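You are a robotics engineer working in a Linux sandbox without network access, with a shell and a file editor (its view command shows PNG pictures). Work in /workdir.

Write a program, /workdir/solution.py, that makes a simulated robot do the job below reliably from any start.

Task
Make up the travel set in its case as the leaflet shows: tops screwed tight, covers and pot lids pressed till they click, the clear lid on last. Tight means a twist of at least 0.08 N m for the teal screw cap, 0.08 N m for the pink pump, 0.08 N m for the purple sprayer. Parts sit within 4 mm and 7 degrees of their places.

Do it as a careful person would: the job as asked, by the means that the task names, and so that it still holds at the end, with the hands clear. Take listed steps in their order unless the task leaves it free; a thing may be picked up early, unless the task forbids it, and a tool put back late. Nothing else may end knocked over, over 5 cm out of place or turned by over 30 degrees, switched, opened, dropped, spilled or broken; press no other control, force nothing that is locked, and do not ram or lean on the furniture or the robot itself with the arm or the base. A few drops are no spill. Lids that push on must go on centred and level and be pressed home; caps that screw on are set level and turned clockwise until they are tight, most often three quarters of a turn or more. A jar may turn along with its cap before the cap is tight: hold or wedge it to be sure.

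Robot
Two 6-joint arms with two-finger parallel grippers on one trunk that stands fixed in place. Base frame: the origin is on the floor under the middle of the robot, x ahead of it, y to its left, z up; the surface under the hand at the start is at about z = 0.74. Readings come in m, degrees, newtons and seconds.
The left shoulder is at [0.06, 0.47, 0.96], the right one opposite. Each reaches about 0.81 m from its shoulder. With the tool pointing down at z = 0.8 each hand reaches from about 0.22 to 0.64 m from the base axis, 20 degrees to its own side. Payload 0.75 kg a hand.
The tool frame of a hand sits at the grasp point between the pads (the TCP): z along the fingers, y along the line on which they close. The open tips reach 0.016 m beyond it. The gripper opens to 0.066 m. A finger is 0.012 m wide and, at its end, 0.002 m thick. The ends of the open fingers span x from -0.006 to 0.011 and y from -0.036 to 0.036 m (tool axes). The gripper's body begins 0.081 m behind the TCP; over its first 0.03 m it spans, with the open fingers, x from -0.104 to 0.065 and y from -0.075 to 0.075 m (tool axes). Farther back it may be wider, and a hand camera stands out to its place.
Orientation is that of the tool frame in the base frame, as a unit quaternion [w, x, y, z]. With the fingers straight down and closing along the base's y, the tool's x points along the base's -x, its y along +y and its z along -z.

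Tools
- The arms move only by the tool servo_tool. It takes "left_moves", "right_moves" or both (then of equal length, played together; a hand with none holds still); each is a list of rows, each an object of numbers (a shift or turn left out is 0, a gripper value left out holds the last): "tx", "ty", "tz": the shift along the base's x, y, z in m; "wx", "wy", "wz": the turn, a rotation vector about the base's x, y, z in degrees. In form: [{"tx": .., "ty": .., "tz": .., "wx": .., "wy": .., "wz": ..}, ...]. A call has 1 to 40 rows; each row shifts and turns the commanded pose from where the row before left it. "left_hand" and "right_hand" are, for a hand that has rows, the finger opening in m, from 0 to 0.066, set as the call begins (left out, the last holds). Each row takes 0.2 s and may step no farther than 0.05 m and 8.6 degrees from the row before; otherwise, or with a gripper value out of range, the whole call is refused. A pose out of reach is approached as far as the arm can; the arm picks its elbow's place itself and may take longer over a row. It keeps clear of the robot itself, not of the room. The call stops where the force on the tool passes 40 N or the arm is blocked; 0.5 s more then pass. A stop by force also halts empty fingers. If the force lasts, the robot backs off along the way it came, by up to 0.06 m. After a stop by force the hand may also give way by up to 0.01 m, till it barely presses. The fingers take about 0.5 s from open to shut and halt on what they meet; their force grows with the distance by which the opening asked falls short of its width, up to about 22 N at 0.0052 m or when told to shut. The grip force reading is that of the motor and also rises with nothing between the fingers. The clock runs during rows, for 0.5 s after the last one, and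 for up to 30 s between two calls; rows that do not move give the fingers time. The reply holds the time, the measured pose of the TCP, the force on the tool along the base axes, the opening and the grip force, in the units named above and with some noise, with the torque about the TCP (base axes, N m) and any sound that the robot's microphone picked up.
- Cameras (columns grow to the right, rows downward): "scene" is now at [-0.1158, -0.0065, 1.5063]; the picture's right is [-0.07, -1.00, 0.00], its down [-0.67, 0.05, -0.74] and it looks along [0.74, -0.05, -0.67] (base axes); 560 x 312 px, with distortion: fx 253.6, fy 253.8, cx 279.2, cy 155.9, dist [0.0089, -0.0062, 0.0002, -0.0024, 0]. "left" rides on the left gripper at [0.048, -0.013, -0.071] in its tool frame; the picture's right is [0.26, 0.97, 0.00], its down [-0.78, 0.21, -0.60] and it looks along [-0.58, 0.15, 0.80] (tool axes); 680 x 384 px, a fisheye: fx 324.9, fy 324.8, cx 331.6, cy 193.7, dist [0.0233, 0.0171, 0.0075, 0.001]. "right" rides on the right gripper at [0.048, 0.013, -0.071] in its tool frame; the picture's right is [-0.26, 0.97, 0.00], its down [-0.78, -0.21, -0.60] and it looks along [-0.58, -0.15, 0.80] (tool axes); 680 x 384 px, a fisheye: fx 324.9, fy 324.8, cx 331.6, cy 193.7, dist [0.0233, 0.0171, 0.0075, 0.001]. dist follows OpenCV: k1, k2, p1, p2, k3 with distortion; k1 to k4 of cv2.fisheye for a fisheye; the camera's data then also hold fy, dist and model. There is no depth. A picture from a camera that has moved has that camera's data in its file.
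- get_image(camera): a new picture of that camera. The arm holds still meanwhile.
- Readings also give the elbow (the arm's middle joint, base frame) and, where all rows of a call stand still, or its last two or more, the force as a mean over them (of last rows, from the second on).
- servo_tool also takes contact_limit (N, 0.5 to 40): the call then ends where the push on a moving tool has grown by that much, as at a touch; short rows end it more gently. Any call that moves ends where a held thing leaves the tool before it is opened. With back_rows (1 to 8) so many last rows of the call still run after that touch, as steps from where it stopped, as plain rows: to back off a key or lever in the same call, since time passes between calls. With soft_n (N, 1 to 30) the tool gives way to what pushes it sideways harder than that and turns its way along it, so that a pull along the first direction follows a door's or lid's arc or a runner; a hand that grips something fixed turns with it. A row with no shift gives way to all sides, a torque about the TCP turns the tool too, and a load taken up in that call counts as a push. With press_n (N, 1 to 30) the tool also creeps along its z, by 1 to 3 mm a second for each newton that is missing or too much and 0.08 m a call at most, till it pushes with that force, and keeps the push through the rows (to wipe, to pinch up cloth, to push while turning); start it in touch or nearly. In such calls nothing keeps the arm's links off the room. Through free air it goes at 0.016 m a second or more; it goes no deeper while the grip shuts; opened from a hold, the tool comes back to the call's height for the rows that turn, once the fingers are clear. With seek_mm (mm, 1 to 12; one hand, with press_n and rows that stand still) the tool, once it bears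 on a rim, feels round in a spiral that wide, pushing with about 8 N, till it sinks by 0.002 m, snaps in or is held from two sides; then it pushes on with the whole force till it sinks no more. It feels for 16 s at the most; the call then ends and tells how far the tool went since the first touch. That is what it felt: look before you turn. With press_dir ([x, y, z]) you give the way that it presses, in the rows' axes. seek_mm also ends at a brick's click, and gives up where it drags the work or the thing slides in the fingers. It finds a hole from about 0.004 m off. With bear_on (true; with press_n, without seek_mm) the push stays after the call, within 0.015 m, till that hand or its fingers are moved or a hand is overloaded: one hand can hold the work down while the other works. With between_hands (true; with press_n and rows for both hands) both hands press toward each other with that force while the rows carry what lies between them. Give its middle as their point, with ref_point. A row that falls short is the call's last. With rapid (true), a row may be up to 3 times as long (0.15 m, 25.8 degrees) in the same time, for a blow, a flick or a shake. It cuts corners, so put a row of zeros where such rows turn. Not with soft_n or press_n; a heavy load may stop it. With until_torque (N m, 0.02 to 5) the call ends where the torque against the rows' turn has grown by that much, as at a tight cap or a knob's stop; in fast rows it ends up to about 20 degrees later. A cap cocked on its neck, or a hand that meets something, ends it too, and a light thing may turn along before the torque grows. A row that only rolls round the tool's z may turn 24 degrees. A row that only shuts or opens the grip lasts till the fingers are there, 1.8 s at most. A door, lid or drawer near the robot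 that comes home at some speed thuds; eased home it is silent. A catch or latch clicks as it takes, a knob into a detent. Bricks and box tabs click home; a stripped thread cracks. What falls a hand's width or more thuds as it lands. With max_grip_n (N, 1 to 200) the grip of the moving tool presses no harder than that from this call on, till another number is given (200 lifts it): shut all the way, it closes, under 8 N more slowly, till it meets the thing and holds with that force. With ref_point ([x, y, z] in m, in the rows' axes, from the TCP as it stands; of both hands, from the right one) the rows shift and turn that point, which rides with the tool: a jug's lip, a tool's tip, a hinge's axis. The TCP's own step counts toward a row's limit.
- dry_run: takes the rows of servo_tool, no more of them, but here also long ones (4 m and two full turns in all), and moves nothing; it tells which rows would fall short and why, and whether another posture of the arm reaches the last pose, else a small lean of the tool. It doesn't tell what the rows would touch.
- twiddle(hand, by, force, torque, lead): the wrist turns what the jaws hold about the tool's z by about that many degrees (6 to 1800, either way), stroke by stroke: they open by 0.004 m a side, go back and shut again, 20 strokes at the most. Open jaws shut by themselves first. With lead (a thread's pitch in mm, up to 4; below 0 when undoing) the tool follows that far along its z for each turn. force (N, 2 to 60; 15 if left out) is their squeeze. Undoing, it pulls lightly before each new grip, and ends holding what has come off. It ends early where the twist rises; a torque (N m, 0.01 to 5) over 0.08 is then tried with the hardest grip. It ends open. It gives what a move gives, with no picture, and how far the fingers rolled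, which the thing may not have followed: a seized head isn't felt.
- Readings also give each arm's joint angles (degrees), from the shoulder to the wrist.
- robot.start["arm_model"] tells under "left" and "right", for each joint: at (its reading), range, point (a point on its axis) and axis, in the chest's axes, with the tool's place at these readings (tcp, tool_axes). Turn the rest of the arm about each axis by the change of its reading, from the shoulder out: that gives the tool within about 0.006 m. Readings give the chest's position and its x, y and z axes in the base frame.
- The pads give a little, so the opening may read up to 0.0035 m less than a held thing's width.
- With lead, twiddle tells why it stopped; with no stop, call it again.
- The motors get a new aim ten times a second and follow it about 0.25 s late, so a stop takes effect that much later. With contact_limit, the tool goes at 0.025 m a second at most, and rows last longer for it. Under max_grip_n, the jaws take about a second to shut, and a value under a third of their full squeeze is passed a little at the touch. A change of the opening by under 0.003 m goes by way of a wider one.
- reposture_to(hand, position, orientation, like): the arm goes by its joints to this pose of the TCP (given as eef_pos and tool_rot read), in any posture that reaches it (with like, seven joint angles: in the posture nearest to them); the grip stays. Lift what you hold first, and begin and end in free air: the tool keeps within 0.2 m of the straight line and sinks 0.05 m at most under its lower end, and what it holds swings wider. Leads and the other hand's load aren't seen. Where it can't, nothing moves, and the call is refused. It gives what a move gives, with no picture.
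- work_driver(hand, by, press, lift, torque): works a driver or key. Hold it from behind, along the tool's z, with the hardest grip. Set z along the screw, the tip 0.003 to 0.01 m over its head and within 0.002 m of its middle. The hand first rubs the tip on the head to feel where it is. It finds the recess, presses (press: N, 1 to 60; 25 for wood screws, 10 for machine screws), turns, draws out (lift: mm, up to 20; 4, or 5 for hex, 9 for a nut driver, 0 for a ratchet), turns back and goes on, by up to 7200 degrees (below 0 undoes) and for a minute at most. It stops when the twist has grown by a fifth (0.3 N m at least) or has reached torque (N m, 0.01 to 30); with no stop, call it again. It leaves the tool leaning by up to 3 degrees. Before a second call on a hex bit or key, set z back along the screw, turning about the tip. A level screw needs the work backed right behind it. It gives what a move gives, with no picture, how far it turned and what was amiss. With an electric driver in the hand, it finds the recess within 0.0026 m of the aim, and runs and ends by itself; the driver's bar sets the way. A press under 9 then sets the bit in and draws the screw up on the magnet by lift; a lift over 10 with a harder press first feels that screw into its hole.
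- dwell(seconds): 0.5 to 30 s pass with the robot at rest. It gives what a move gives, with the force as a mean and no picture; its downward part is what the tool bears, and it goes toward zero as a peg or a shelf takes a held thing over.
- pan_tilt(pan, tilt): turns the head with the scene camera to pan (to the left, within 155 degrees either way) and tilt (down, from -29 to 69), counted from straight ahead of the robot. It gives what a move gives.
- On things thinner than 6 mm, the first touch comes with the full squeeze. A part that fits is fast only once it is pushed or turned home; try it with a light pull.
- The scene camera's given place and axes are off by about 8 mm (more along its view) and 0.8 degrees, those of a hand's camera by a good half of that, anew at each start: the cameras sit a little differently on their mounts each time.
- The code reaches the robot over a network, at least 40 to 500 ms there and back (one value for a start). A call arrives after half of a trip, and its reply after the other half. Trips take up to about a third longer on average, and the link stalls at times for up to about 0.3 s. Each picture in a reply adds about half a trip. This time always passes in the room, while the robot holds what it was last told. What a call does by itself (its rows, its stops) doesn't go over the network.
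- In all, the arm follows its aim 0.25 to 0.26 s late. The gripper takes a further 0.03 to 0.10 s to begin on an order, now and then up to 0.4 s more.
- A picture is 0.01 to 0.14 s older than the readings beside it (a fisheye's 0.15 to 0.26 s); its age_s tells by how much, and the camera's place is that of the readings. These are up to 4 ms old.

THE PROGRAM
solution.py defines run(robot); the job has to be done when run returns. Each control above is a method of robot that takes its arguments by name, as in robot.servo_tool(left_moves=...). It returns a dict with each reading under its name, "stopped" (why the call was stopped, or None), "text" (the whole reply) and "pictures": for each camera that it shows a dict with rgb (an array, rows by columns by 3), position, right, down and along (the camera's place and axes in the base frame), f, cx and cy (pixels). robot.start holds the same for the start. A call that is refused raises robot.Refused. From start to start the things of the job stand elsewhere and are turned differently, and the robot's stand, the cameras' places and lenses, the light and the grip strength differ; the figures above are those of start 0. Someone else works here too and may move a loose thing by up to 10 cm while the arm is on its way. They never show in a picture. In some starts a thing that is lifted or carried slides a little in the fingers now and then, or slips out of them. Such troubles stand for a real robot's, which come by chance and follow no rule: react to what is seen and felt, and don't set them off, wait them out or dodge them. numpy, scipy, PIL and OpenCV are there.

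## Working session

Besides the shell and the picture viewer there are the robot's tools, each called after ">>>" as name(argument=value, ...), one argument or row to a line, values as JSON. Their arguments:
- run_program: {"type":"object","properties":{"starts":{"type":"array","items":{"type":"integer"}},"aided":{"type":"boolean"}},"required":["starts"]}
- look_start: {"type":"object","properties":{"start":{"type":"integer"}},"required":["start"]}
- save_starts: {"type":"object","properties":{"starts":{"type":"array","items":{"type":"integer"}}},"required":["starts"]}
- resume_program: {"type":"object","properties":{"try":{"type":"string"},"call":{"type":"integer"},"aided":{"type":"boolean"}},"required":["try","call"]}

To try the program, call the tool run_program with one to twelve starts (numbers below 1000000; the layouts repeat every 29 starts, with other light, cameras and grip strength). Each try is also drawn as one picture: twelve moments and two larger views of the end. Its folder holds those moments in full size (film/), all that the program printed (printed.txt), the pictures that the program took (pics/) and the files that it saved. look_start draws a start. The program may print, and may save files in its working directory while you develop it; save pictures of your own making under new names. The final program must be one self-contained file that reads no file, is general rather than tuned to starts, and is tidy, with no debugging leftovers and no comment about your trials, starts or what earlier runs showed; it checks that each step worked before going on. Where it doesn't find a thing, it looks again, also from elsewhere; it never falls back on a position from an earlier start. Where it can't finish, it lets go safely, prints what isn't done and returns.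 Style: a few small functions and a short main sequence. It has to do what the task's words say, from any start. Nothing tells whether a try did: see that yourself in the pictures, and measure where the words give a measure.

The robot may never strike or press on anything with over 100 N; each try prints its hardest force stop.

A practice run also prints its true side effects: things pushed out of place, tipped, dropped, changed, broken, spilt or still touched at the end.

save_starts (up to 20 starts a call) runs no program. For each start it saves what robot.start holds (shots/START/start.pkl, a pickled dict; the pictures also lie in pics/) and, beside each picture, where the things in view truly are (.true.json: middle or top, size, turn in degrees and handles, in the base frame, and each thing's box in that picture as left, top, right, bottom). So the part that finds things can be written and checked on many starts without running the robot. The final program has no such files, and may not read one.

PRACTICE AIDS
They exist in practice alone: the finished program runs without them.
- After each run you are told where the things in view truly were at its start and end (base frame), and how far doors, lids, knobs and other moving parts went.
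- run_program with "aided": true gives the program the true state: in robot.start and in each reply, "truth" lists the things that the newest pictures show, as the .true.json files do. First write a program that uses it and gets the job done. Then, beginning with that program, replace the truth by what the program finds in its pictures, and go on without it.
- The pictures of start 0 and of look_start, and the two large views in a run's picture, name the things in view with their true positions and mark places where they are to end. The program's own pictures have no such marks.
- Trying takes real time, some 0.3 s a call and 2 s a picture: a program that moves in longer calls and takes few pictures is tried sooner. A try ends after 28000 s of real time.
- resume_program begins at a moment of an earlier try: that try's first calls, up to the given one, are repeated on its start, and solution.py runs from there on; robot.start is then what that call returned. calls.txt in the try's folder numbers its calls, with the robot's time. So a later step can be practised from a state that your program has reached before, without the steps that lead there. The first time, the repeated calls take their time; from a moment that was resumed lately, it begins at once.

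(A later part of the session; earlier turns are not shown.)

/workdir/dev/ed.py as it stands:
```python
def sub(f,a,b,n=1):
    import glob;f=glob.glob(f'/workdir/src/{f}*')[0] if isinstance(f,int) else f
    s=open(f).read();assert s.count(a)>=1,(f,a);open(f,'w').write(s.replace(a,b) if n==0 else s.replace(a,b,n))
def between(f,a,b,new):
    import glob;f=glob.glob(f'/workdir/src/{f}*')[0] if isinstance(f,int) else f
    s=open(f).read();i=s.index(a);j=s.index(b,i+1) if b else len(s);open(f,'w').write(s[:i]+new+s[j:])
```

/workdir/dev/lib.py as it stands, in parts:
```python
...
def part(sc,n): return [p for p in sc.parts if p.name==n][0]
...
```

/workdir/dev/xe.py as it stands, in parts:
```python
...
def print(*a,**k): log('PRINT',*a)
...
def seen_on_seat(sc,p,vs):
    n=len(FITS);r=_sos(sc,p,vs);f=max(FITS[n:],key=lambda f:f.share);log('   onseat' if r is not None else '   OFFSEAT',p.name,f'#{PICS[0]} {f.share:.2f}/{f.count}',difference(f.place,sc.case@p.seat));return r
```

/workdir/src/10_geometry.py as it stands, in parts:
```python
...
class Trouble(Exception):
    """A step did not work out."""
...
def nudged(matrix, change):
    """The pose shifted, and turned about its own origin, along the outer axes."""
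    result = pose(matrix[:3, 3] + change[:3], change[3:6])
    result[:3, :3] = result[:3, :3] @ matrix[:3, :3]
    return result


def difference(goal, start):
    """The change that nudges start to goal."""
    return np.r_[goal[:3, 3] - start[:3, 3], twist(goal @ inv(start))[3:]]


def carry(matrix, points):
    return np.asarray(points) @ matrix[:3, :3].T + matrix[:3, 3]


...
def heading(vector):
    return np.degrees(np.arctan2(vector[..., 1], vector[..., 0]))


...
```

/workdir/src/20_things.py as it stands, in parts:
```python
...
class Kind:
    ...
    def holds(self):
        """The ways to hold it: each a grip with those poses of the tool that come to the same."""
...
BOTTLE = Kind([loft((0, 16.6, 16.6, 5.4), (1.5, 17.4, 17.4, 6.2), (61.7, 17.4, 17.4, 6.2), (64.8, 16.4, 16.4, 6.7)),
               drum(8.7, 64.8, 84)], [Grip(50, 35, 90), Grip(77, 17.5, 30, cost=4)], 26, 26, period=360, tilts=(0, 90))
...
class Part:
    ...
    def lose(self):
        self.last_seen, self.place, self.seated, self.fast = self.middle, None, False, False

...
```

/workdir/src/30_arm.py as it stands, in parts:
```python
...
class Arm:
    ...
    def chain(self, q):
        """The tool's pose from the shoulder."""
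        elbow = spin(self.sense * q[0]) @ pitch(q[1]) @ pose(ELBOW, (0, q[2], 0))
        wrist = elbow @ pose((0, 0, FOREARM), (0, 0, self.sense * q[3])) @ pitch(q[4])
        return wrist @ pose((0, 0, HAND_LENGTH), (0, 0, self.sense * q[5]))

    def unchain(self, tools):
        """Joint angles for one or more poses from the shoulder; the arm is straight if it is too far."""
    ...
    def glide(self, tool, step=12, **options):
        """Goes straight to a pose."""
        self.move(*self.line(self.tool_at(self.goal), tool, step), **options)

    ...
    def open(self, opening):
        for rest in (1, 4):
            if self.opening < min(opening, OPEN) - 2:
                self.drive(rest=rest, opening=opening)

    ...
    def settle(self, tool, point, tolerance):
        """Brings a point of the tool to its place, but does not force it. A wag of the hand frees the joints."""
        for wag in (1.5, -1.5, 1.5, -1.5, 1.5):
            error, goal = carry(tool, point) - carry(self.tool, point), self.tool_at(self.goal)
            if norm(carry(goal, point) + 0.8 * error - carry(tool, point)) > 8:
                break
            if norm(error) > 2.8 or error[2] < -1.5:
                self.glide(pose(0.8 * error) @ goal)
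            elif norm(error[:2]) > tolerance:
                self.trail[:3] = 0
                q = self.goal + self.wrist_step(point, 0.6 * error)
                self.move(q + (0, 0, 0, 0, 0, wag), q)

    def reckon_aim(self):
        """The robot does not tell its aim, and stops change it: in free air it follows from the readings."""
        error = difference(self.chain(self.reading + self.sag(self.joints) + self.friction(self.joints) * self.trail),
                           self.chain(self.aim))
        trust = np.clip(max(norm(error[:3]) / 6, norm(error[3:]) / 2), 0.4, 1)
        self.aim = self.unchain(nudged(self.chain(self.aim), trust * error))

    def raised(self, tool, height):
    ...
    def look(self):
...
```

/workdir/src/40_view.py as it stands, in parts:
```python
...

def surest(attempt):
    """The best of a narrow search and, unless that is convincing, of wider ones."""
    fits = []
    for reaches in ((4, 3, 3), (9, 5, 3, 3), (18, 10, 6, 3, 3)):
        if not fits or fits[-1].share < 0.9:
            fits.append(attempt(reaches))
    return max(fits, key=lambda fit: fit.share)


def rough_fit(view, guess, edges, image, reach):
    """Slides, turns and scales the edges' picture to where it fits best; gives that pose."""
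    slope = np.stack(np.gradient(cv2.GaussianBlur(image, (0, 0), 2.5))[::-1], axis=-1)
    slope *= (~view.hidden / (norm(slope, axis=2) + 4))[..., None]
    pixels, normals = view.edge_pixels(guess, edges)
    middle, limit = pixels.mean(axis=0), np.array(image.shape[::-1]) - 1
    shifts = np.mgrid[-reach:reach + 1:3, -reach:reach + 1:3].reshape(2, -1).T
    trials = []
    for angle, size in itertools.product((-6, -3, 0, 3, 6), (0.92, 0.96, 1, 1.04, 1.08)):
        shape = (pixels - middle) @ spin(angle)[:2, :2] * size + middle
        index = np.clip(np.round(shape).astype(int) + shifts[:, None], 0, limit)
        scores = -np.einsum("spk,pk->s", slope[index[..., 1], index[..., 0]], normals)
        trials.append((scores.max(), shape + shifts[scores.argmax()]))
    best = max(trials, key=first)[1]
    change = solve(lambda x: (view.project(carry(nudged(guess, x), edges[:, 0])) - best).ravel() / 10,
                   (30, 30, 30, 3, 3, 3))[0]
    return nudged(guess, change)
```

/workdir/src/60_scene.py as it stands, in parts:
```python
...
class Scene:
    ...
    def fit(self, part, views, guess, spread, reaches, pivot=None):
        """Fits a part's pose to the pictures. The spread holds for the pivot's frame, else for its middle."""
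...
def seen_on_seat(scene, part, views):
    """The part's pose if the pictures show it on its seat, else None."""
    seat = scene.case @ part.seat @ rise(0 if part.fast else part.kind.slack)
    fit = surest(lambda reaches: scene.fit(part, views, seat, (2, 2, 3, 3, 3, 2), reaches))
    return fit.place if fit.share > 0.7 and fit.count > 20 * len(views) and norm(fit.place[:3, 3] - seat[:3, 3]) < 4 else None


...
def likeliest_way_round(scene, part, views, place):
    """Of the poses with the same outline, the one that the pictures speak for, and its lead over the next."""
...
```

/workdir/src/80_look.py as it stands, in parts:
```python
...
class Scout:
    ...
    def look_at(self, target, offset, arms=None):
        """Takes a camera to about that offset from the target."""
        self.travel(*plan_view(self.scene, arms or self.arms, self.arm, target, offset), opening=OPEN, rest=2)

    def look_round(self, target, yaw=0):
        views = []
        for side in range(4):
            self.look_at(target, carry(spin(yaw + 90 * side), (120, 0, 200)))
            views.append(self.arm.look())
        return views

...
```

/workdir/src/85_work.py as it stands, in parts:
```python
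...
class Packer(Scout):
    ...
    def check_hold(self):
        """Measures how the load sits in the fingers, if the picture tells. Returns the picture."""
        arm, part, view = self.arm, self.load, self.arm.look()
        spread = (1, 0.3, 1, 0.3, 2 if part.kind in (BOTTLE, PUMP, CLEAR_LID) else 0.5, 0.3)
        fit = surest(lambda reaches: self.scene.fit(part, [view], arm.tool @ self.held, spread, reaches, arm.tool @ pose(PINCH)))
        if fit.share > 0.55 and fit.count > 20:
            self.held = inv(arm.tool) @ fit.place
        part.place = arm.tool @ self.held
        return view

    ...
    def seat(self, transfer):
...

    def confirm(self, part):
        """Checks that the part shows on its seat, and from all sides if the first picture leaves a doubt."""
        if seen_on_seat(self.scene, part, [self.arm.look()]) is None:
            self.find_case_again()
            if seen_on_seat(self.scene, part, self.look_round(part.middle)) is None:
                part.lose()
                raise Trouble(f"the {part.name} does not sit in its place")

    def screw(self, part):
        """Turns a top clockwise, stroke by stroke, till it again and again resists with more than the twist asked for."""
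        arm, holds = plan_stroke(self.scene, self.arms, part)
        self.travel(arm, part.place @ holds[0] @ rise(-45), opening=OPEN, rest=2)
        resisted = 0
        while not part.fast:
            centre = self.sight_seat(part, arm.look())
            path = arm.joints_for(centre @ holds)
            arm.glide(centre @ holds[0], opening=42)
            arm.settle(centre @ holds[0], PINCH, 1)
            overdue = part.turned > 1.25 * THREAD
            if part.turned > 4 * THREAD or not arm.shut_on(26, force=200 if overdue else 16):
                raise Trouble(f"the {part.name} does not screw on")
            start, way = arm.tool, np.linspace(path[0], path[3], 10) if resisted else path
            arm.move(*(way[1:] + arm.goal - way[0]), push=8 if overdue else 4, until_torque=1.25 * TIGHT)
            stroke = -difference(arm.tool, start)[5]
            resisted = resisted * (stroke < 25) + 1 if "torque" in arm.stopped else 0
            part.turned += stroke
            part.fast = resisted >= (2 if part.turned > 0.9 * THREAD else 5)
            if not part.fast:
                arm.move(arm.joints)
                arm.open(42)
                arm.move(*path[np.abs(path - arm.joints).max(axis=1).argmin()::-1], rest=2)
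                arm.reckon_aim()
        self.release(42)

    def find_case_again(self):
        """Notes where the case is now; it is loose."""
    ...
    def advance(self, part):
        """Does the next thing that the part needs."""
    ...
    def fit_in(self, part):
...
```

View /workdir/v/a.png

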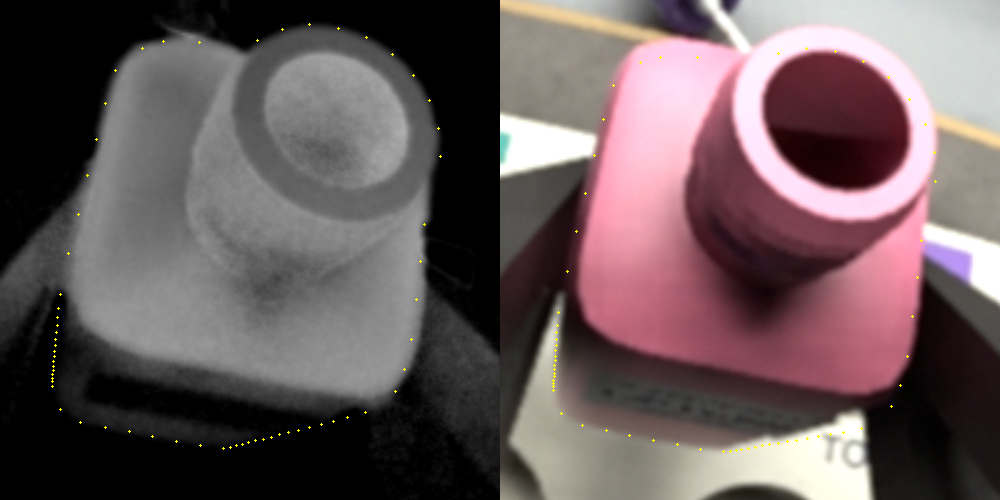

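```bash
cd /workdir && cat > /tmp/e.py <<'E'
exec(open('dev/ed.py').read())
between(40,"def surest","def rough_fit",'''def surest(attempt):
    """The fit of a narrow search, unless that is poor and a wider one convinces."""
    best = attempt((4, 3, 3))
    for reaches in ((9, 5, 3, 3), (18, 10, 6, 3, 3)):
        if best.share < 0.9 and (wider := attempt(reaches)).share > max(0.75, best.share):
            best = wider
    return best


''')
sub(85,"if fit.share > 0.55 and fit.count > 20:","if fit.share > 0.35 and fit.count > 20:")
sub(60,"""    return fit.place if fit.share > 0.7 and fit.count > 20 * len(views) and norm(fit.place[:3, 3] - seat[:3, 3]) < 4 else None
""","""    if fit.share < 0.7 or fit.count < 20 * len(views) or norm(fit.place[:3, 3] - seat[:3, 3]) > 4:
        return None
    return likeliest_way_round(scene, part, views, fit.place)[0] if part.kind is BOTTLE else fit.place
""")
between(85,"    def confirm","    def screw",'''    def confirm(self, part):
        """Checks that the part shows on its seat, and from all sides if the first picture leaves a doubt."""
        def sits(views):
            place = seen_on_seat(self.scene, part, views)
            return place is not None and norm(difference(place, part.place)[3:]) < 9

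        if part.kind is BOTTLE:
            self.look_at(part.middle, part.place[:3, :3] @ (130, 0, 170))
        if not sits([self.arm.look()]):
            self.find_case_again()
            if not sits(self.look_round(part.middle, heading(part.place[:, 0]))):
                part.lose()
                raise Trouble(f"the {part.name} does not sit as it should")

''')
sub(30,"""            if norm(carry(goal, point) + 0.8 * error - carry(tool, point)) > 8:
""","""            if norm(np.minimum(carry(goal, point) + 0.8 * error - carry(tool, point), (np.inf, np.inf, 0))) > 8:
""")
sub(30,"""        self.aim = self.unchain(nudged(self.chain(self.aim), trust * error))
""","""        change = self.unchain(nudged(self.chain(self.aim), trust * error)) - self.aim
        self.aim, self.goal, self.loaded = self.aim + change, self.goal + change, self.loaded + change
""")
sub(85,"""            arm.glide(centre @ holds[0], opening=42)
""","""            arm.glide(centre @ holds[0], opening=42, rest=1)
            arm.reckon_aim()
""")
E
python /tmp/e.py && dev/mk 1 "('040_start14',205)" "lambda s,p: p.kind not in (BOTTLE,CAP,PUMP)"
```

```text
(no output)
```

>>> resume_program(
  try="040_start14",
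  call=205,
  aided=true,
)

```text
start 14: the program ran to its end; ended at 1182 s after 453 calls; force stops 0; side effects: none; picture: runs/041_start14/film.png
truly, at the start (base frame, m): teal travel bottle middle [0.417, 0.15, 0.79], turned -33.0 degrees; pink travel bottle middle [0.361, 0.248, 0.79], turned -5.0 degrees; purple travel bottle middle [0.338, 0.466, 0.763], turned -175.0 degrees; yellow travel pot middle [0.399, 0.306, 0.768], turned 61.0 degrees; green travel pot middle [0.335, -0.08, 0.768], turned 104.0 degrees; clear case lid middle [0.541, 0.245, 0.816], turned 82.0 degrees; teal screw cap middle [0.281, -0.303, 0.753], turned -98.0 degrees; pink pump middle [0.584, -0.155, 0.76], turned -157.0 degrees; purple sprayer middle [0.501, -0.129, 0.76], turned -49.0 degrees; pink pump cover middle [0.314, -0.238, 0.762], turned -148.0 degrees; purple sprayer cover middle [0.309, -0.142, 0.762], turned -92.0 degrees; yellow pot lid middle [0.446, -0.189, 0.756], turned 12.0 degrees; green pot lid middle [0.547, -0.37, 0.754], turned -46.0 degrees; travel case middle [0.495, 0.018, 0.764], turned -90.0 degrees; brown felt board middle [0.455, 0.018, 0.771], turned -90.0 degrees
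truly, at the end (base frame, m): teal travel bottle middle [0.522, 0.075, 0.796], turned -93.0 degrees; pink travel bottle middle [0.521, 0.018, 0.796], turned -91.0 degrees; purple travel bottle middle [0.521, -0.037, 0.796], turned -92.0 degrees; yellow travel pot middle [0.399, 0.306, 0.768], turned 61.0 degrees; green travel pot middle [0.335, -0.08, 0.768], turned 104.0 degrees; clear case lid middle [0.541, 0.245, 0.816], turned 82.0 degrees; teal screw cap middle [0.522, 0.075, 0.832], turned -177.0 degrees; pink pump middle [0.521, 0.018, 0.82], turned 79.0 degrees; purple sprayer middle [0.521, -0.037, 0.82], turned 177.0 degrees; pink pump cover middle [0.314, -0.238, 0.762], turned -148.0 degrees; purple sprayer cover middle [0.309, -0.142, 0.762], turned -92.0 degrees; yellow pot lid middle [0.446, -0.189, 0.756], turned 12.0 degrees; green pot lid middle [0.547, -0.371, 0.754], turned -46.0 degrees
truly, parts that move: pedal bin lid turns from 0 (shut) to 94 (open) degrees: -0 at the start, -0 to -0 on the way, -0 at the end
```

```bash
cd /workdir && dev/lg 110 '041*' 'pick|PRINT|seat |OFFSEAT|stroke|sink|look_r|end' | grep -v sight_seat
```

```text
382 PRINT A setback with the teal bottle: no room to turn the teal bottle.
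387 PRINT A setback with the pink bottle: no room to turn the pink bottle.
387 pick purple bottle R50 a50 l40>50 c10
430 sink True [-0.1 0.7 0.8 -0.3 -1.1 0.3]
440 onseat purple bottle #8 1.00/94 [2.5 -1.2 -1.7 -0.1 -1.1 0.6]
444 look_round [499.6 -29.3 786.4]
464 onseat purple bottle #13 0.94/316 [1.1 -0.6 0.3 -0.2 -0.2 1.3]
464 PRINT A setback with the purple bottle: the purple bottle does not sit as it should.
464 look_round [499.6 -29.3 786.4]
484 onseat purple bottle #17 0.87/293 [1.1 -0.1 0.3 0.3 -0.3 0.4]
484 pick purple bottle R50 a40 l40>40 c12
526 sink True [0.2 0.6 0.7 -0.7 -0.7 0.3]
536 onseat purple bottle #22 1.00/95 [3.5 -0.5 -1.6 0 -0.9 0.2]
536 pick teal screw cap R11 a100 l10>10 c19 @308,42,t90
567 pick teal screw cap L11 a-60 l31>60 c12
609 sink True [-0.7 0.7 6.4 0.7 0.7 0]
615 onseat teal screw cap #32 1.00/49 [0.5 -0.6 5 0.1 0 -0]
636 stroke [0 0.7 -1.2 0.4 -0.6 -149.9] w23.8
655 stroke [0 0.9 -6.1 -0.3 -0.3 -149.8] w23.8
673 stroke [-1.2 -0.9 -1.2 0.8 -0.9 -150.6] w24.4
695 stroke [-0.1 0.2 -1 0 -1.1 -150.6] w25.1
713 stroke [1.1 -0.2 -0.8 0.7 -0.9 -117.5] w24.9
727 stroke [0.1 0.1 0.8 0 0 -5.3] w24.3
735 pick pink pump R0 a-88 l20>20 c24 @321,43,t88
772 pick pink pump L10 a-60 l28>60 c14
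818 sink True [-0.3 -0.3 23.3 -0.5 0.6 0.1]
835 sink True [0.1 0.9 5.3 -0.2 0.5 0.4]
840 onseat pink pump #49 0.80/41 [-0.8 -0.9 5.3 -0.1 -0.3 -0]
856 stroke [0.3 0.5 -0.4 -0.2 0.2 -102.1] w23.7
871 stroke [-0.9 -2 -1 0.4 -0.4 -102.6] w24.1
886 stroke [-0.7 -1 -0.8 0.1 -0.1 -102.4] w24.6
901 stroke [-0.2 0.2 -0.4 0.7 0.1 -101.5] w25.2
916 stroke [0.4 0.3 -0.7 0.1 -0.1 -102] w24.7
933 stroke [-1.6 0.5 -0.4 0 -0.4 -103] w24.7
949 stroke [0.2 1.2 -1.1 0.8 -0.1 -101.1] w24.6
961 stroke [0.3 0 3.6 0.2 0.1 -3.9] w24.3
971 stroke [-0.1 -0.2 1.2 -0.3 0.4 -4.8] w24.4
980 pick purple sprayer R10 a-60 l28>60 c14
1031 sink True [0 0.2 24.2 -0.1 -0.4 0.3]
1045 sink True [1.9 1.1 6.6 -0.1 -0.7 -0.1]
1050 onseat purple sprayer #65 0.98/64 [0.2 0.1 5 -0.6 0.4 0]
1066 stroke [-1.3 -0.8 -1.4 0.9 -0.2 -125.8] w24.0
1082 stroke [-0.4 -0.3 -0.7 0.2 -0.1 -125.6] w24.9
1099 stroke [-0.4 1.3 -0.6 1 0.5 -126] w24.3
1116 stroke [-2.1 2.5 -0.9 0.6 0 -126] w24.7
1135 stroke [-1 1 -1.3 0.6 0.5 -125.2] w24.3
1152 stroke [-2.4 2.1 -1.3 0.1 -0.1 -104] w24.6
1165 stroke [0.3 0.7 2.7 -0.5 0.5 -4.4] w24.4
1175 PRINT The travel set is made up.
1182 end cpu 27
```

```bash
cd /workdir && cat > /tmp/e.py <<'E'
exec(open('dev/ed.py').read())
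between(85,"    def fit_in","    def stand_down",'''    def fit_in(self, part):
        steps = itertools.count()
        while not part.fast:
            if next(steps) > 14:
                raise Trouble(f"the {part.name} could not be fitted")
            try:
                self.advance(part)
            except Trouble as trouble:
                print(f"A setback with the {part.name}: {trouble}.")

''')
E
python /tmp/e.py && dev/mk 1 && echo ok
```

```text
ok
```

>>> run_program(
  starts=[15,16,17,19,20,21],
  aided=true,
)

```text
start 15: the program ran to its end; ended at 1203 s after 835 calls; force stops 0; side effects: none; picture: runs/042_start15/film.png
truly, at the start (base frame, m): teal travel bottle middle [0.321, 0.113, 0.79], turned -29.0 degrees; pink travel bottle middle [0.414, 0.155, 0.79], turned 41.0 degrees; purple travel bottle middle [0.353, 0.03, 0.79], turned 138.0 degrees; yellow travel pot middle [0.423, 0.219, 0.768], turned -105.0 degrees; green travel pot middle [0.51, -0.187, 0.768], turned 177.0 degrees; clear case lid middle [0.505, 0.405, 0.816], turned 110.0 degrees; teal screw cap middle [0.29, -0.247, 0.753], turned -3.0 degrees; pink pump middle [0.717, -0.309, 0.753], turned 17.0 degrees; purple sprayer middle [0.577, -0.34, 0.76], turned 81.0 degrees; pink pump cover middle [0.56, -0.149, 0.762], turned -154.0 degrees; purple sprayer cover middle [0.36, -0.318, 0.762], turned -141.0 degrees; yellow pot lid middle [0.338, -0.383, 0.748], turned 60.0 degrees; green pot lid middle [0.449, -0.333, 0.756], turned -70.0 degrees; travel case middle [0.495, 0.018, 0.764], turned -90.0 degrees; brown felt board middle [0.455, 0.018, 0.771], turned -90.0 degrees
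truly, at the end (base frame, m): teal travel bottle middle [0.515, 0.076, 0.796], turned -89.0 degrees; pink travel bottle middle [0.518, 0.02, 0.796], turned -88.0 degrees; purple travel bottle middle [0.521, -0.035, 0.796], turned -88.0 degrees; yellow travel pot middle [0.461, 0.049, 0.786], turned 168.0 degrees; green travel pot middle [0.464, -0.015, 0.786], turned -115.0 degrees; clear case lid middle [0.491, 0.019, 0.832], turned -88.0 degrees; teal screw cap middle [0.515, 0.076, 0.832], turned -125.0 degrees; pink pump middle [0.518, 0.02, 0.82], turned 148.0 degrees; purple sprayer middle [0.521, -0.035, 0.82], turned 81.0 degrees; pink pump cover middle [0.518, 0.02, 0.855], turned -119.0 degrees; purple sprayer cover middle [0.521, -0.035, 0.855], turned -45.0 degrees; yellow pot lid middle [0.461, 0.049, 0.805], turned 15.0 degrees; green pot lid middle [0.464, -0.015, 0.805], turned -4.0 degrees

start 16: the program ran to its end; ended at 971 s after 627 calls; force stops 0; side effects: none; picture: runs/042_start16/film.png
truly, at the start (base frame, m): teal travel bottle middle [0.378, 0.388, 0.79], turned -93.0 degrees; pink travel bottle middle [0.31, 0.313, 0.79], turned -148.0 degrees; purple travel bottle middle [0.291, 0.535, 0.757], turned 71.0 degrees; yellow travel pot middle [0.402, 0.46, 0.765], turned -163.0 degrees; green travel pot middle [0.275, -0.024, 0.768], turned 44.0 degrees; clear case lid middle [0.475, 0.323, 0.816], turned -90.0 degrees; teal screw cap middle [0.552, 0.005, 0.757], turned 77.0 degrees; pink pump middle [0.472, -0.142, 0.76], turned 123.0 degrees; purple sprayer middle [0.565, -0.062, 0.753], turned 59.0 degrees; pink pump cover middle [0.515, -0.337, 0.753], turned -178.0 degrees; purple sprayer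 cover middle [0.585, -0.198, 0.753], turned 90.0 degrees; yellow pot lid middle [0.331, -0.191, 0.756], turned 175.0 degrees; green pot lid middle [0.347, -0.273, 0.756], turned -171.0 degrees; brown felt board middle [0.405, 0.068, 0.771], turned -90.0 degrees; travel case middle [0.445, 0.068, 0.764], turned -90.0 degrees; travel set leaflet middle [0.717, 0.136, 0.873], turned -91.0 degrees
truly, at the end (base frame, m): teal travel bottle middle [0.472, 0.123, 0.796], turned -90.0 degrees; pink travel bottle middle [0.472, 0.067, 0.796], turned -93.0 degrees; purple travel bottle middle [0.472, 0.011, 0.796], turned -90.0 degrees; yellow travel pot middle [0.402, 0.46, 0.765], turned -163.0 degrees; green travel pot middle [0.275, -0.024, 0.768], turned 44.0 degrees; clear case lid middle [0.475, 0.323, 0.816], turned -90.0 degrees; teal screw cap middle [0.472, 0.123, 0.832], turned 57.0 degrees; pink pump middle [0.472, 0.067, 0.82], turned 168.0 degrees; purple sprayer middle [0.278, 0.092, 0.761], turned -68.0 degrees; pink pump cover middle [0.515, -0.337, 0.753], turned -178.0 degrees; purple sprayer cover middle [0.585, -0.198, 0.753], turned 90.0 degrees; yellow pot lid middle [0.331, -0.191, 0.756], turned 175.0 degrees; green pot lid middle [0.347, -0.273, 0.756], turned -171.0 degrees

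start 17: the program ran to its end; ended at 1331 s after 993 calls; force stops 0; side effects: none; picture: runs/042_start17/film.png
truly, at the start (base frame, m): teal travel bottle middle [0.506, 0.19, 0.79], turned 117.0 degrees; pink travel bottle middle [0.405, 0.395, 0.79], turned -17.0 degrees; purple travel bottle middle [0.305, 0.387, 0.79], turned 171.0 degrees; yellow travel pot middle [0.32, -0.092, 0.768], turned -64.0 degrees; green travel pot middle [0.302, 0.225, 0.768], turned -15.0 degrees; clear case lid middle [0.586, 0.352, 0.814], turned 110.0 degrees; teal screw cap middle [0.395, -0.064, 0.757], turned 13.0 degrees; pink pump middle [0.535, -0.447, 0.758], turned -167.0 degrees; purple sprayer middle [0.559, -0.16, 0.76], turned 10.0 degrees; pink pump cover middle [0.633, -0.194, 0.753], turned -90.0 degrees; purple sprayer cover middle [0.476, -0.12, 0.762], turned -102.0 degrees; yellow pot lid middle [0.615, -0.022, 0.755], turned 83.0 degrees; green pot lid middle [0.442, -0.223, 0.756], turned 85.0 degrees; travel case middle [0.495, 0.018, 0.764], turned -90.0 degrees; brown felt board middle [0.455, 0.018, 0.771], turned -90.0 degrees
truly, at the end (base frame, m): teal travel bottle middle [0.525, 0.075, 0.796], turned -91.0 degrees; pink travel bottle middle [0.525, 0.019, 0.796], turned -92.0 degrees; purple travel bottle middle [0.525, -0.037, 0.796], turned -91.0 degrees; yellow travel pot middle [0.47, 0.05, 0.786], turned -46.0 degrees; green travel pot middle [0.47, -0.013, 0.786], turned 89.0 degrees; clear case lid middle [0.498, 0.019, 0.832], turned 90.0 degrees; teal screw cap middle [0.525, 0.075, 0.832], turned 36.0 degrees; pink pump middle [0.525, 0.019, 0.82], turned -14.0 degrees; purple sprayer middle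 [0.525, -0.037, 0.82], turned -167.0 degrees; pink pump cover middle [0.525, 0.019, 0.855], turned -64.0 degrees; purple sprayer cover middle [0.525, -0.037, 0.855], turned -160.0 degrees; yellow pot lid middle [0.47, 0.05, 0.805], turned 173.0 degrees; green pot lid middle [0.47, -0.013, 0.805], turned 23.0 degrees

start 19: the program ran to its end; ended at 1756 s after 1098 calls; force stops 0; side effects: none; picture: runs/042_start19/film.png
truly, at the start (base frame, m): teal travel bottle middle [0.469, 0.453, 0.763], turned 3.0 degrees; pink travel bottle middle [0.314, 0.467, 0.782], turned -68.0 degrees; purple travel bottle middle [0.48, 0.146, 0.79], turned 106.0 degrees; yellow travel pot middle [0.347, 0.054, 0.768], turned -166.0 degrees; green travel pot middle [0.414, 0.225, 0.768], turned -176.0 degrees; clear case lid middle [0.525, 0.273, 0.816], turned -90.0 degrees; teal screw cap middle [0.363, -0.325, 0.757], turned 12.0 degrees; pink pump middle [0.301, -0.238, 0.76], turned 57.0 degrees; purple sprayer middle [0.48, -0.332, 0.765], turned -163.0 degrees; pink pump cover middle [0.433, -0.109, 0.762], turned 52.0 degrees; purple sprayer cover middle [0.32, -0.068, 0.762], turned 48.0 degrees; yellow pot lid middle [0.617, -0.319, 0.754], turned 11.0 degrees; green pot lid middle [0.488, -0.195, 0.756], turned -73.0 degrees; travel case middle [0.495, 0.018, 0.764], turned -90.0 degrees; brown felt board middle [0.455, 0.018, 0.771], turned -90.0 degrees; travel set leaflet middle [0.733, 0.149, 0.873], turned -92.0 degrees
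truly, at the end (base frame, m): teal travel bottle middle [0.521, 0.074, 0.796], turned -93.0 degrees; pink travel bottle middle [0.52, 0.018, 0.796], turned -92.0 degrees; purple travel bottle middle [0.518, -0.038, 0.796], turned -93.0 degrees; yellow travel pot middle [0.465, 0.052, 0.786], turned 177.0 degrees; green travel pot middle [0.464, -0.012, 0.786], turned 169.0 degrees; clear case lid middle [0.493, 0.019, 0.832], turned -92.0 degrees; teal screw cap middle [0.521, 0.074, 0.832], turned 133.0 degrees; pink pump middle [0.52, 0.018, 0.82], turned 175.0 degrees; purple sprayer middle [0.518, -0.038, 0.82], turned -109.0 degrees; pink pump cover middle [0.52, 0.018, 0.855], turned -2.0 degrees; purple sprayer cover middle [0.518, -0.038, 0.855], turned 88.0 degrees; yellow pot lid middle [0.465, 0.052, 0.805], turned 63.0 degrees; green pot lid middle [0.464, -0.012, 0.805], turned 0.0 degrees
truly, parts that move: pedal bin lid turns from 0 (shut) to 94 (open) degrees: -0 at the start, -0 to -0 on the way, -0 at the end

start 20: the program ran to its end; ended at 1265 s after 872 calls; force stops 0; side effects: none; picture: runs/042_start20/film.png
truly, at the start (base frame, m): teal travel bottle middle [0.368, 0.252, 0.79], turned -132.0 degrees; pink travel bottle middle [0.355, 0.389, 0.79], turned -172.0 degrees; purple travel bottle middle [0.364, 0.466, 0.782], turned 159.0 degrees; yellow travel pot middle [0.423, 0.188, 0.768], turned -89.0 degrees; green travel pot middle [0.309, -0.2, 0.768], turned 76.0 degrees; clear case lid middle [0.504, 0.329, 0.816], turned -108.0 degrees; teal screw cap middle [0.306, -0.113, 0.757], turned 47.0 degrees; pink pump middle [0.617, -0.034, 0.758], turned -145.0 degrees; purple sprayer middle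 [0.32, -0.328, 0.76], turned -31.0 degrees; pink pump cover middle [0.628, -0.211, 0.753], turned 94.0 degrees; purple sprayer cover middle [0.541, -0.399, 0.754], turned 124.0 degrees; yellow pot lid middle [0.472, -0.354, 0.756], turned 11.0 degrees; green pot lid middle [0.528, -0.209, 0.756], turned 176.0 degrees; travel case middle [0.495, 0.018, 0.764], turned -90.0 degrees; brown felt board middle [0.455, 0.018, 0.771], turned -90.0 degrees
truly, at the end (base frame, m): teal travel bottle middle [0.523, 0.074, 0.796], turned -93.0 degrees; pink travel bottle middle [0.523, 0.019, 0.796], turned -92.0 degrees; purple travel bottle middle [0.523, -0.038, 0.796], turned -91.0 degrees; yellow travel pot middle [0.467, 0.051, 0.786], turned -172.0 degrees; green travel pot middle [0.467, -0.013, 0.786], turned 141.0 degrees; clear case lid middle [0.496, 0.018, 0.832], turned 89.0 degrees; teal screw cap middle [0.523, 0.074, 0.832], turned 87.0 degrees; pink pump middle [0.523, 0.019, 0.82], turned -126.0 degrees; purple sprayer middle [0.523, -0.038, 0.82], turned -180.0 degrees; pink pump cover middle [0.523, 0.019, 0.855], turned 136.0 degrees; purple sprayer cover middle [0.523, -0.038, 0.855], turned 71.0 degrees; yellow pot lid middle [0.467, 0.051, 0.805], turned 88.0 degrees; green pot lid middle [0.467, -0.013, 0.805], turned -111.0 degrees
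truly, parts that move: pedal bin lid turns from 0 (shut) to 94 (open) degrees: -0 at the start, -0 to -0 on the way, -0 at the end

start 21: the program ran to its end; ended at 1347 s after 883 calls; force stops 0; side effects: none; picture: runs/042_start21/film.png
truly, at the start (base frame, m): teal travel bottle middle [0.422, 0.321, 0.79], turned 79.0 degrees; pink travel bottle middle [0.424, 0.501, 0.79], turned 12.0 degrees; purple travel bottle middle [0.342, 0.605, 0.782], turned 80.0 degrees; yellow travel pot middle [0.363, 0.395, 0.768], turned -70.0 degrees; green travel pot middle [0.579, -0.006, 0.768], turned 76.0 degrees; clear case lid middle [0.569, 0.521, 0.814], turned 179.0 degrees; teal screw cap middle [0.31, -0.174, 0.757], turned -150.0 degrees; pink pump middle [0.396, -0.099, 0.76], turned -175.0 degrees; purple sprayer middle [0.383, 0.067, 0.76], turned -129.0 degrees; pink pump cover middle [0.28, 0.161, 0.753], turned -88.0 degrees; purple sprayer cover middle [0.486, -0.164, 0.762], turned -143.0 degrees; yellow pot lid middle [0.555, -0.222, 0.753], turned -87.0 degrees; green pot lid middle [0.518, -0.048, 0.756], turned 17.0 degrees; brown felt board middle [0.455, 0.168, 0.771], turned -90.0 degrees; travel case middle [0.495, 0.168, 0.764], turned -90.0 degrees
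truly, at the end (base frame, m): teal travel bottle middle [0.522, 0.224, 0.796], turned -91.0 degrees; pink travel bottle middle [0.522, 0.168, 0.796], turned -93.0 degrees; purple travel bottle middle [0.521, 0.112, 0.796], turned -90.0 degrees; yellow travel pot middle [0.467, 0.2, 0.786], turned -25.0 degrees; green travel pot middle [0.466, 0.137, 0.786], turned 124.0 degrees; clear case lid middle [0.495, 0.169, 0.832], turned 89.0 degrees; teal screw cap middle [0.522, 0.224, 0.832], turned -139.0 degrees; pink pump middle [0.522, 0.168, 0.82], turned 101.0 degrees; purple sprayer middle [0.521, 0.112, 0.82], turned 122.0 degrees; pink pump cover middle [0.522, 0.168, 0.855], turned -60.0 degrees; purple sprayer cover middle [0.521, 0.112, 0.855], turned -100.0 degrees; yellow pot lid middle [0.467, 0.2, 0.805], turned -118.0 degrees; green pot lid middle [0.466, 0.137, 0.805], turned 76.0 degrees
truly, parts that move: pedal bin lid turns from 0 (shut) to 94 (open) degrees: -0 at the start, -0 to -0 on the way, -0 at the end
```

```bash
cd /workdir; dev/sm
```

```text
--- runs/042_start15
437 PRINT A setback with the teal screw cap: the teal screw cap does not screw on.
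1043 sink False [1.7 1.7 7.6 0.8 -0.3 -0]
1199 PRINT The travel set is made up.
1203 end cpu 51
--- runs/042_start16
343 OFFSEAT purple bottle #71 1.00/94 [4.2 -1 -1 -0.5 -1.5 0.1]
754 PRINT A setback with the purple sprayer: the fingers have missed the purple sprayer.
760 PRINT A setback with the purple sprayer: no place to look from.
766 PRINT A setback with the purple sprayer: no place to look from.
771 PRINT A setback with the purple sprayer: no place to look from.
777 PRINT A setback with the purple sprayer: no place to look from.
783 PRINT A setback with the purple sprayer: no place to look from.
788 PRINT A setback with the purple sprayer: no place to look from.
788 PRINT A setback with the purple sprayer: dev limit.
788 FAILED the purple sprayer could not be fitted
794 PRINT A setback with the pink cover: no place to look from.
799 PRINT A setback with the pink cover: no place to look from.
805 PRINT A setback with the pink cover: no place to look from.
811 PRINT A setback with the pink cover: no place to look from.
816 PRINT A setback with the pink cover: no place to look from.
822 PRINT A setback with the pink cover: no place to look from.
828 PRINT A setback with the pink cover: no place to look from.
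833 PRINT A setback with the pink cover: no place to look from.
833 PRINT A setback with the pink cover: dev limit.
833 PRINT A setback with 
--- runs/042_start17
242 sink False [0.8 -1.2 13.9 -0.5 0.1 -0.1]
328 OFFSEAT purple bottle #64 0.99/87 [3.8 0 -1.8 0.4 -2.5 0.9]
550 sink False [1.3 0.7 23.4 0.9 0.3 -0.2]
876 PRINT A setback with the purple sprayer: the purple sprayer does not screw on.
1019 sink False [0.9 0.5 23.2 0.2 -0.7 -0.4]
1163 PRINT A setback with the yellow pot lid: the yellow pot lid is not where it was.
1278 sink False [1.2 0.1 103.4 -0.2 -0.8 -0.2]
1327 PRINT The travel set is made up.
1331 end cpu 58
--- runs/042_start19
162 OFF green pot lid [0 0.3 0.5] tilt 0 7 dy 0
192 PRINT A setback with the teal bottle: the teal bottle is not where it was.
267 PRINT A setback with the teal bottle: the fingers have missed the teal bottle.
525 OFFSEAT purple bottle #81 1.00/93 [3.5 0.2 -2.2 -0.2 -1.6 0.8]
589 sink False [0.6 0.5 14.4 0.5 0.3 -0.5]
608 sink False [1.2 0.8 14.2 0.4 -0.4 -0.1]
635 sink False [0 0.2 14 0 -1.1 -0.1]
657 sink False [0.6 1.2 13.9 0.5 -0.3 -0]
673 sink False [-0.3 -0.6 13.7 -0.3 -0.6 0.2]
1355 sink False [1.7 1.7 21.9 0.7 -0.5 0.2]
1575 sink False [0.2 1.4 7.7 -0.3 -0.5 -0.2]
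1661 PRINT A setback with the clear lid: the clear lid is not where it was.
1751 PRINT The travel set is made up.
1755 end cpu 81
--- runs/042_start20
323 OFFSEAT purple bottle #62 1.00/94 [4.3 -0.7 -1.2 -0.3 -2.7 1]
552 PRINT A setback with the pink pump: the pink pump is not where it was.
1261 PRINT The travel set is made up.
1265 end cpu 57
--- runs/042_start21
181 sink False [1.1 -0.1 22.3 -0.2 -0.5 -0.3]
290 sink False [0.7 -0.2 21.9 -0.5 0 0.2]
303 sink False [1.3 -0.7 22 -0.2 -0.2 -0.2]
330 OFFSEAT purple bottle #55 1.00/95 [3.8 -0.9 -0.9 0 -1.4 0.3]
1343 PRINT The travel set is made up.
1347 end cpu 43
```

```bash
cd /workdir && dev/L 042_start16 690 754 | grep -v path; echo; dev/L 042_start15 418 437; echo; dev/L 042_start17 858 876; echo; dev/L 042_start19 162 300| grep -v path; dev/L 042_start19 545 695 170| grep -v sight_seat; dev/L 042_start21 262 322 200 | grep -v sight_seat
```

```text
691 find_case_again 
693 == purple sprayer call 439
693 pick purple sprayer R0 a-176 l27>27 c23 @266,72,t88
708 refit #107 [0 0 0.5 1.6 2.6 0.5] 0.91/219 ERR [0.1 0.3 0.5] t91/90
710 refit #108 [-0.2 0.1 -0.3 0 0 -0] 0.86/205 ERR [-0.1 0.4 0.2] t91/90
717 set_down 
722 check_hold #109 [-6.2 0.6 2 0.2 0 -0.4] 0.82/142 w40.3 ERR [0.2 -5.6 3.4] t88/86
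729 == purple sprayer call 459
729 pick purple sprayer L10 a-50 l40>50 c12
740 refit #111 [3.2 6.9 -2.9 -7.6 15.2 -3.1] 1.00/162 ERR [0 -1.5 0.9] t105/105
742 refit #112 [-0.1 0.1 0 0 0 -0.2] 0.96/132 ERR [-0.1 -1.4 0.9] t105/105
744 !! the left wrist leant on something, up to 6 N
746 !! the left wrist leant on something, up to 32 N | hardest press of base, trunk or arm so far: 32 N
747 !! the left wrist leant on something, up to 35 N | hardest press of base, trunk or arm so far: 35 N
748 !! the left wrist leant on something, up to 35 N | hardest press of base, trunk or arm so far: 35 N
748 recover 
749 !! the left wrist leant on something, up to 35 N | hardest press of base, trunk or arm so far: 35 N
751 !! the left wrist leant on something, up to 34 N | hardest press of base, trunk or arm so far: 35 N
751 find_case_again 
754 !! hardest press of base, trunk or arm so far: 35 N
754 PRINT A setback with the purple sprayer: the fingers have missed the purple sprayer.
754 == purple sprayer call 474
754 search 
754 look_round [282 85.3 762.7]

424 !! stopped in row 3 (left hand): the torque grew by the amount asked; the commanded pose is now the measured one
424 stroke [-1.9 0.5 2.9 0.1 -0.1 -13.9] w24.2
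428 sight_seat [-2.9 0.4 0.2 0 -0.1 1.8] 0.96/66 0.53/25
432 recover 
434 find_case_again 
437 PRINT A setback with the teal screw cap: the teal screw cap does not screw on.
437 == teal screw cap call 279

863 sight_seat [6.7 3.9 -0.3 0.1 0.1 2] 0.94/221 0.68/45
869 recover 
872 find_case_again 
876 PRINT A setback with the purple sprayer: the purple sprayer does not screw on.
876 == purple sprayer call 613

162 OFF green pot lid [0 0.3 0.5] tilt 0 7 dy 0
162 == teal bottle call 88
162 pick teal bottle L50 a90 l45>0 c26 @338,372,t90
189 !! left hand out of reach, approached as far as the arm can: row 24 (row 24: joint 2 at its end (1 is at the shoulder); short 
189 refit #42 [6.6 -0.5 -2.6 -1.2 -3.5 1.6] 0.89/128 ERR [5.3 0.2 -3.5] t92/90
192 PRINT A setback with the teal bottle: the teal bottle is not where it was.
192 == teal bottle call 94
192 search 
192 look_round [458.1 445.6 759.8]
220 take_stock cpu 34
220 pick teal bottle L77 a90 l45>0 c29 @338,372,t90
248 refit #49 [1.8 -0.8 -0.4 -1 0.2 -0.3] 0.99/108 ERR [2.1 -0.1 -2.1] t91/90
251 refit #50 [0.2 0 -0.9 0.6 1.3 0.3] 0.85/84 ERR [2.1 -0.1 -2.5] t90/90
258 recover 
260 find_case_again 
267 PRINT A setback with the teal bottle: the fingers have missed the teal bottle.
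267 == teal bottle call 117
267 search 
267 look_round [454.6 445.3 760.5]
295 take_stock cpu 51
295 pick teal bottle L50 a90 l0>0 c17 @338,372,t90
547 onseat purple bottle #86 0.89/295 [0.2 1.1 0 0.5 0 -0.2]
547 == teal screw cap call 286
547 pick teal screw cap R11 a40 l38>40 c12
556 refit #87 [-0.5 0 -1.8 -2.3 0.1 0.1] 1.00/97 ERR [1.1 0.8 -0.1] t0/0
558 refit #88 [0 -0.2 0 0 0 -0] 1.00/97 ERR [1.1 0.6 -0.1] t0/0
571 check_hold #89 [-0.7 0 0.9 0 -0.1 0] 1.00/62 w24.4 ERR [1.5 0.7 -0.3] t1/1
574 check_hold #90 [-0.3 -0.1 0.6 0 -0.2 0] 1.00/62 w24.4 ERR [1.4 1.2 -1.1] t1/0
589 sink False [0.6 0.5 14.4 0.5 0.3 -0.5]
589 path 1.3,0.4,4.9 0.1,-0.5,0.9 -0.1,-0.4,0.6 -0.3,-0.4,-0.2 0.1,0.2,-0.2 0.6,0.9,-0.1 0.6,0.6,-0.4 0.6,0.5,-0.4 1.2,1.0,-0.3 1.0,1.3,-0.4 1.2,0.9,-0.6 0.6,0.5,-0.6
592 check_hold #91 [-0.2 0 0.4 0 0 0] 1.00/62 w24.4 ERR [1.8 2.1 -0.9] t1/0
594 check_hold #92 [-0.2 -0.1 0.3 0 -0.1 -0] 1.00/52 w24.4 ERR [1.6 1.8 -1] t1/0
608 sink False [1.2 0.8 14.2 0.4 -0.4 -0.1]
608 path 0.1,-0.7,-0.8 0.5,-0.1,-0.8 -0.4,-0.7,-0.7 -0.4,-0.7,-0.7 0.6,0.0,-0.6 0.8,0.3,-1.1 1.2,0.8,-0.8
611 check_hold #93 [-0.1 0 0.3 0 -0.1 0] 1.00/63 w24.4 ERR [1.9 1.8 -1] t0/0
613 check_hold #94 [-0.1 0 0.1 0 -0.1 -0] 0.98/49 w24.4 ERR [1.8 2.5 -1.1] t0/1
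635 sink False [0 0.2 14 0 -1.1 -0.1]
635 path -0.3,0.1,2.3 -0.4,-1.2,0.1 -1.7,-0.1,0.1 -0.9,0.7,-0.4 -0.4,0.3,-0.9 -0.3,0.3,-0.7 -0.0,0.8,-0.9 0.5,1.3,-1.2 0.7,1.4,-1.4 0.6,0.8,-1.3 0.5,0.7,-1.2 0.4,0.7,-1.2
638 check_hold #95 [0 0 0.2 0 -0.1 0] 1.00/63 w24.4 ERR [2.4 2.5 -1.1] t0/0
640 check_hold #96 [-0.1 0 0.1 0 -0.2 -0] 0.98/48 w24.4 ERR [2.2 2.2 -0.7] t0/1
657 sink False [0.6 1.2 13.9 0.5 -0.3 -0]
657 path 0.2,-0.5,2.3 -0.2,-1.2,-0.9 -0.2,-1.2,-1.0 -0.0,-0.3,-0.4 -0.1,-0.3,-0.8 -0.2,-0.3,-1.2 0.1,0.1,-1.3 0.6,1.2,-1.1
660 check_hold #97 [0 -0.1 0.1 0 -0.1 0] 1.00/62 w24.4 ERR [2.5 2.8 -1] t0/1
662 check_hold #98 [-0.1 0 0.1 0 -0.1 -0] 0.94/50 w24.4 ERR [2.9 2.9 -1.1] t0/1
673 sink False [-0.3 -0.6 13.7 -0.3 -0.6 0.2]
673 path -0.2,0.1,2.6 0.5,0.7,0.8 -0.0,0.2,-1.1 0.5,1.2,-1.0 0.3,1.4,-1.1 0.1,-0.2,-1.3 -0.0,-0.3,-1.3 -0.1,-0.5,-1.3 -0.3,-0.6,-1.3
675 check_hold #99 [0 0 0.1 0 0 0] 1.00/63 w24.4 ERR [2.3 2.9 -1.6] t0/1
678 check_hold #100 [-0.1 0 0.1 0 -0.1 -0] 0.96/52 w24.4 ERR [2.3 2.6 -1.6] t0/1
690 sink True [0.7 0.3 6.3 -0.3 -0.7 0.2]
690 path 0.5,-0.0,5.1 -0.5,0.8,3.6 -1.2,0.1,-1.0 -1.3,0.2,-1.0 -1.7,0.1,-1.0 -0.0,-0.2,-1.1 0.5,0.4,-0.9 0.8,0.5,-1.5 0.2,-0.2,-4.3
263 refit #48 [0.1 0.1 0 0 0 -0.3] 1.00/122 ERR [0.6 -0.5 -0] t0/0
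277 check_hold #49 [-0.8 0.2 1.1 0 -0.6 0.1] 0.60/60 w34.0 ERR [-0.4 0 -1.3] t1/0
279 check_hold #50 [-0.4 0.1 0.5 0 -0.1 -0] 0.64/64 w34.0 ERR [0.2 0.1 -1.1] t0/1
290 sink False [0.7 -0.2 21.9 -0.5 0 0.2]
290 path -1.5,0.8,-0.2 -0.9,0.3,-1.3 -0.9,0.4,-1.4 -1.0,0.4,-1.4 -1.0,0.4,-1.5 -1.6,0.6,-3.0 0.1,-0.1,-3.7 0.7,-0.2,-4.1
293 check_hold #51 [0 -0.1 0.6 0.1 0.3 0] 0.77/78 w34.0 ERR [-0.5 1 -2.1] t0/1
295 check_hold #52 [-0.2 -0.1 0.2 0.1 -0.1 -0] 0.79/78 w34.0 ERR [-0.1 1 -2.1] t0/1
303 sink False [1.3 -0.7 22 -0.2 -0.2 -0.2]
303 path 0.6,-0.5,3.1 -0.7,0.5,-0.2 -1.4,0.9,-1.5 -1.8,1.1,-3.5 1.3,-0.7,-4.0
306 check_hold #53 [0 0.1 0.1 0 0.1 0] 0.68/69 w34.0 ERR [-0.1 0.9 -2.1] t0/0
308 check_hold #54 [-0.1 0 0 0 -0.1 -0] 0.72/72 w34.0 ERR [0.2 0.6 -2.6] t0/0
322 sink True [2.1 -0.1 0.5 0.1 -0.2 0]
322 path -1.1,0.0,0.7 -1.9,1.4,-0.5 -1.9,1.6,-1.1 -0.3,0.5,-0.8 -0.4,0.4,-1.0 -0.3,0.5,-2.7 -0.0,0.2,-4.5
```

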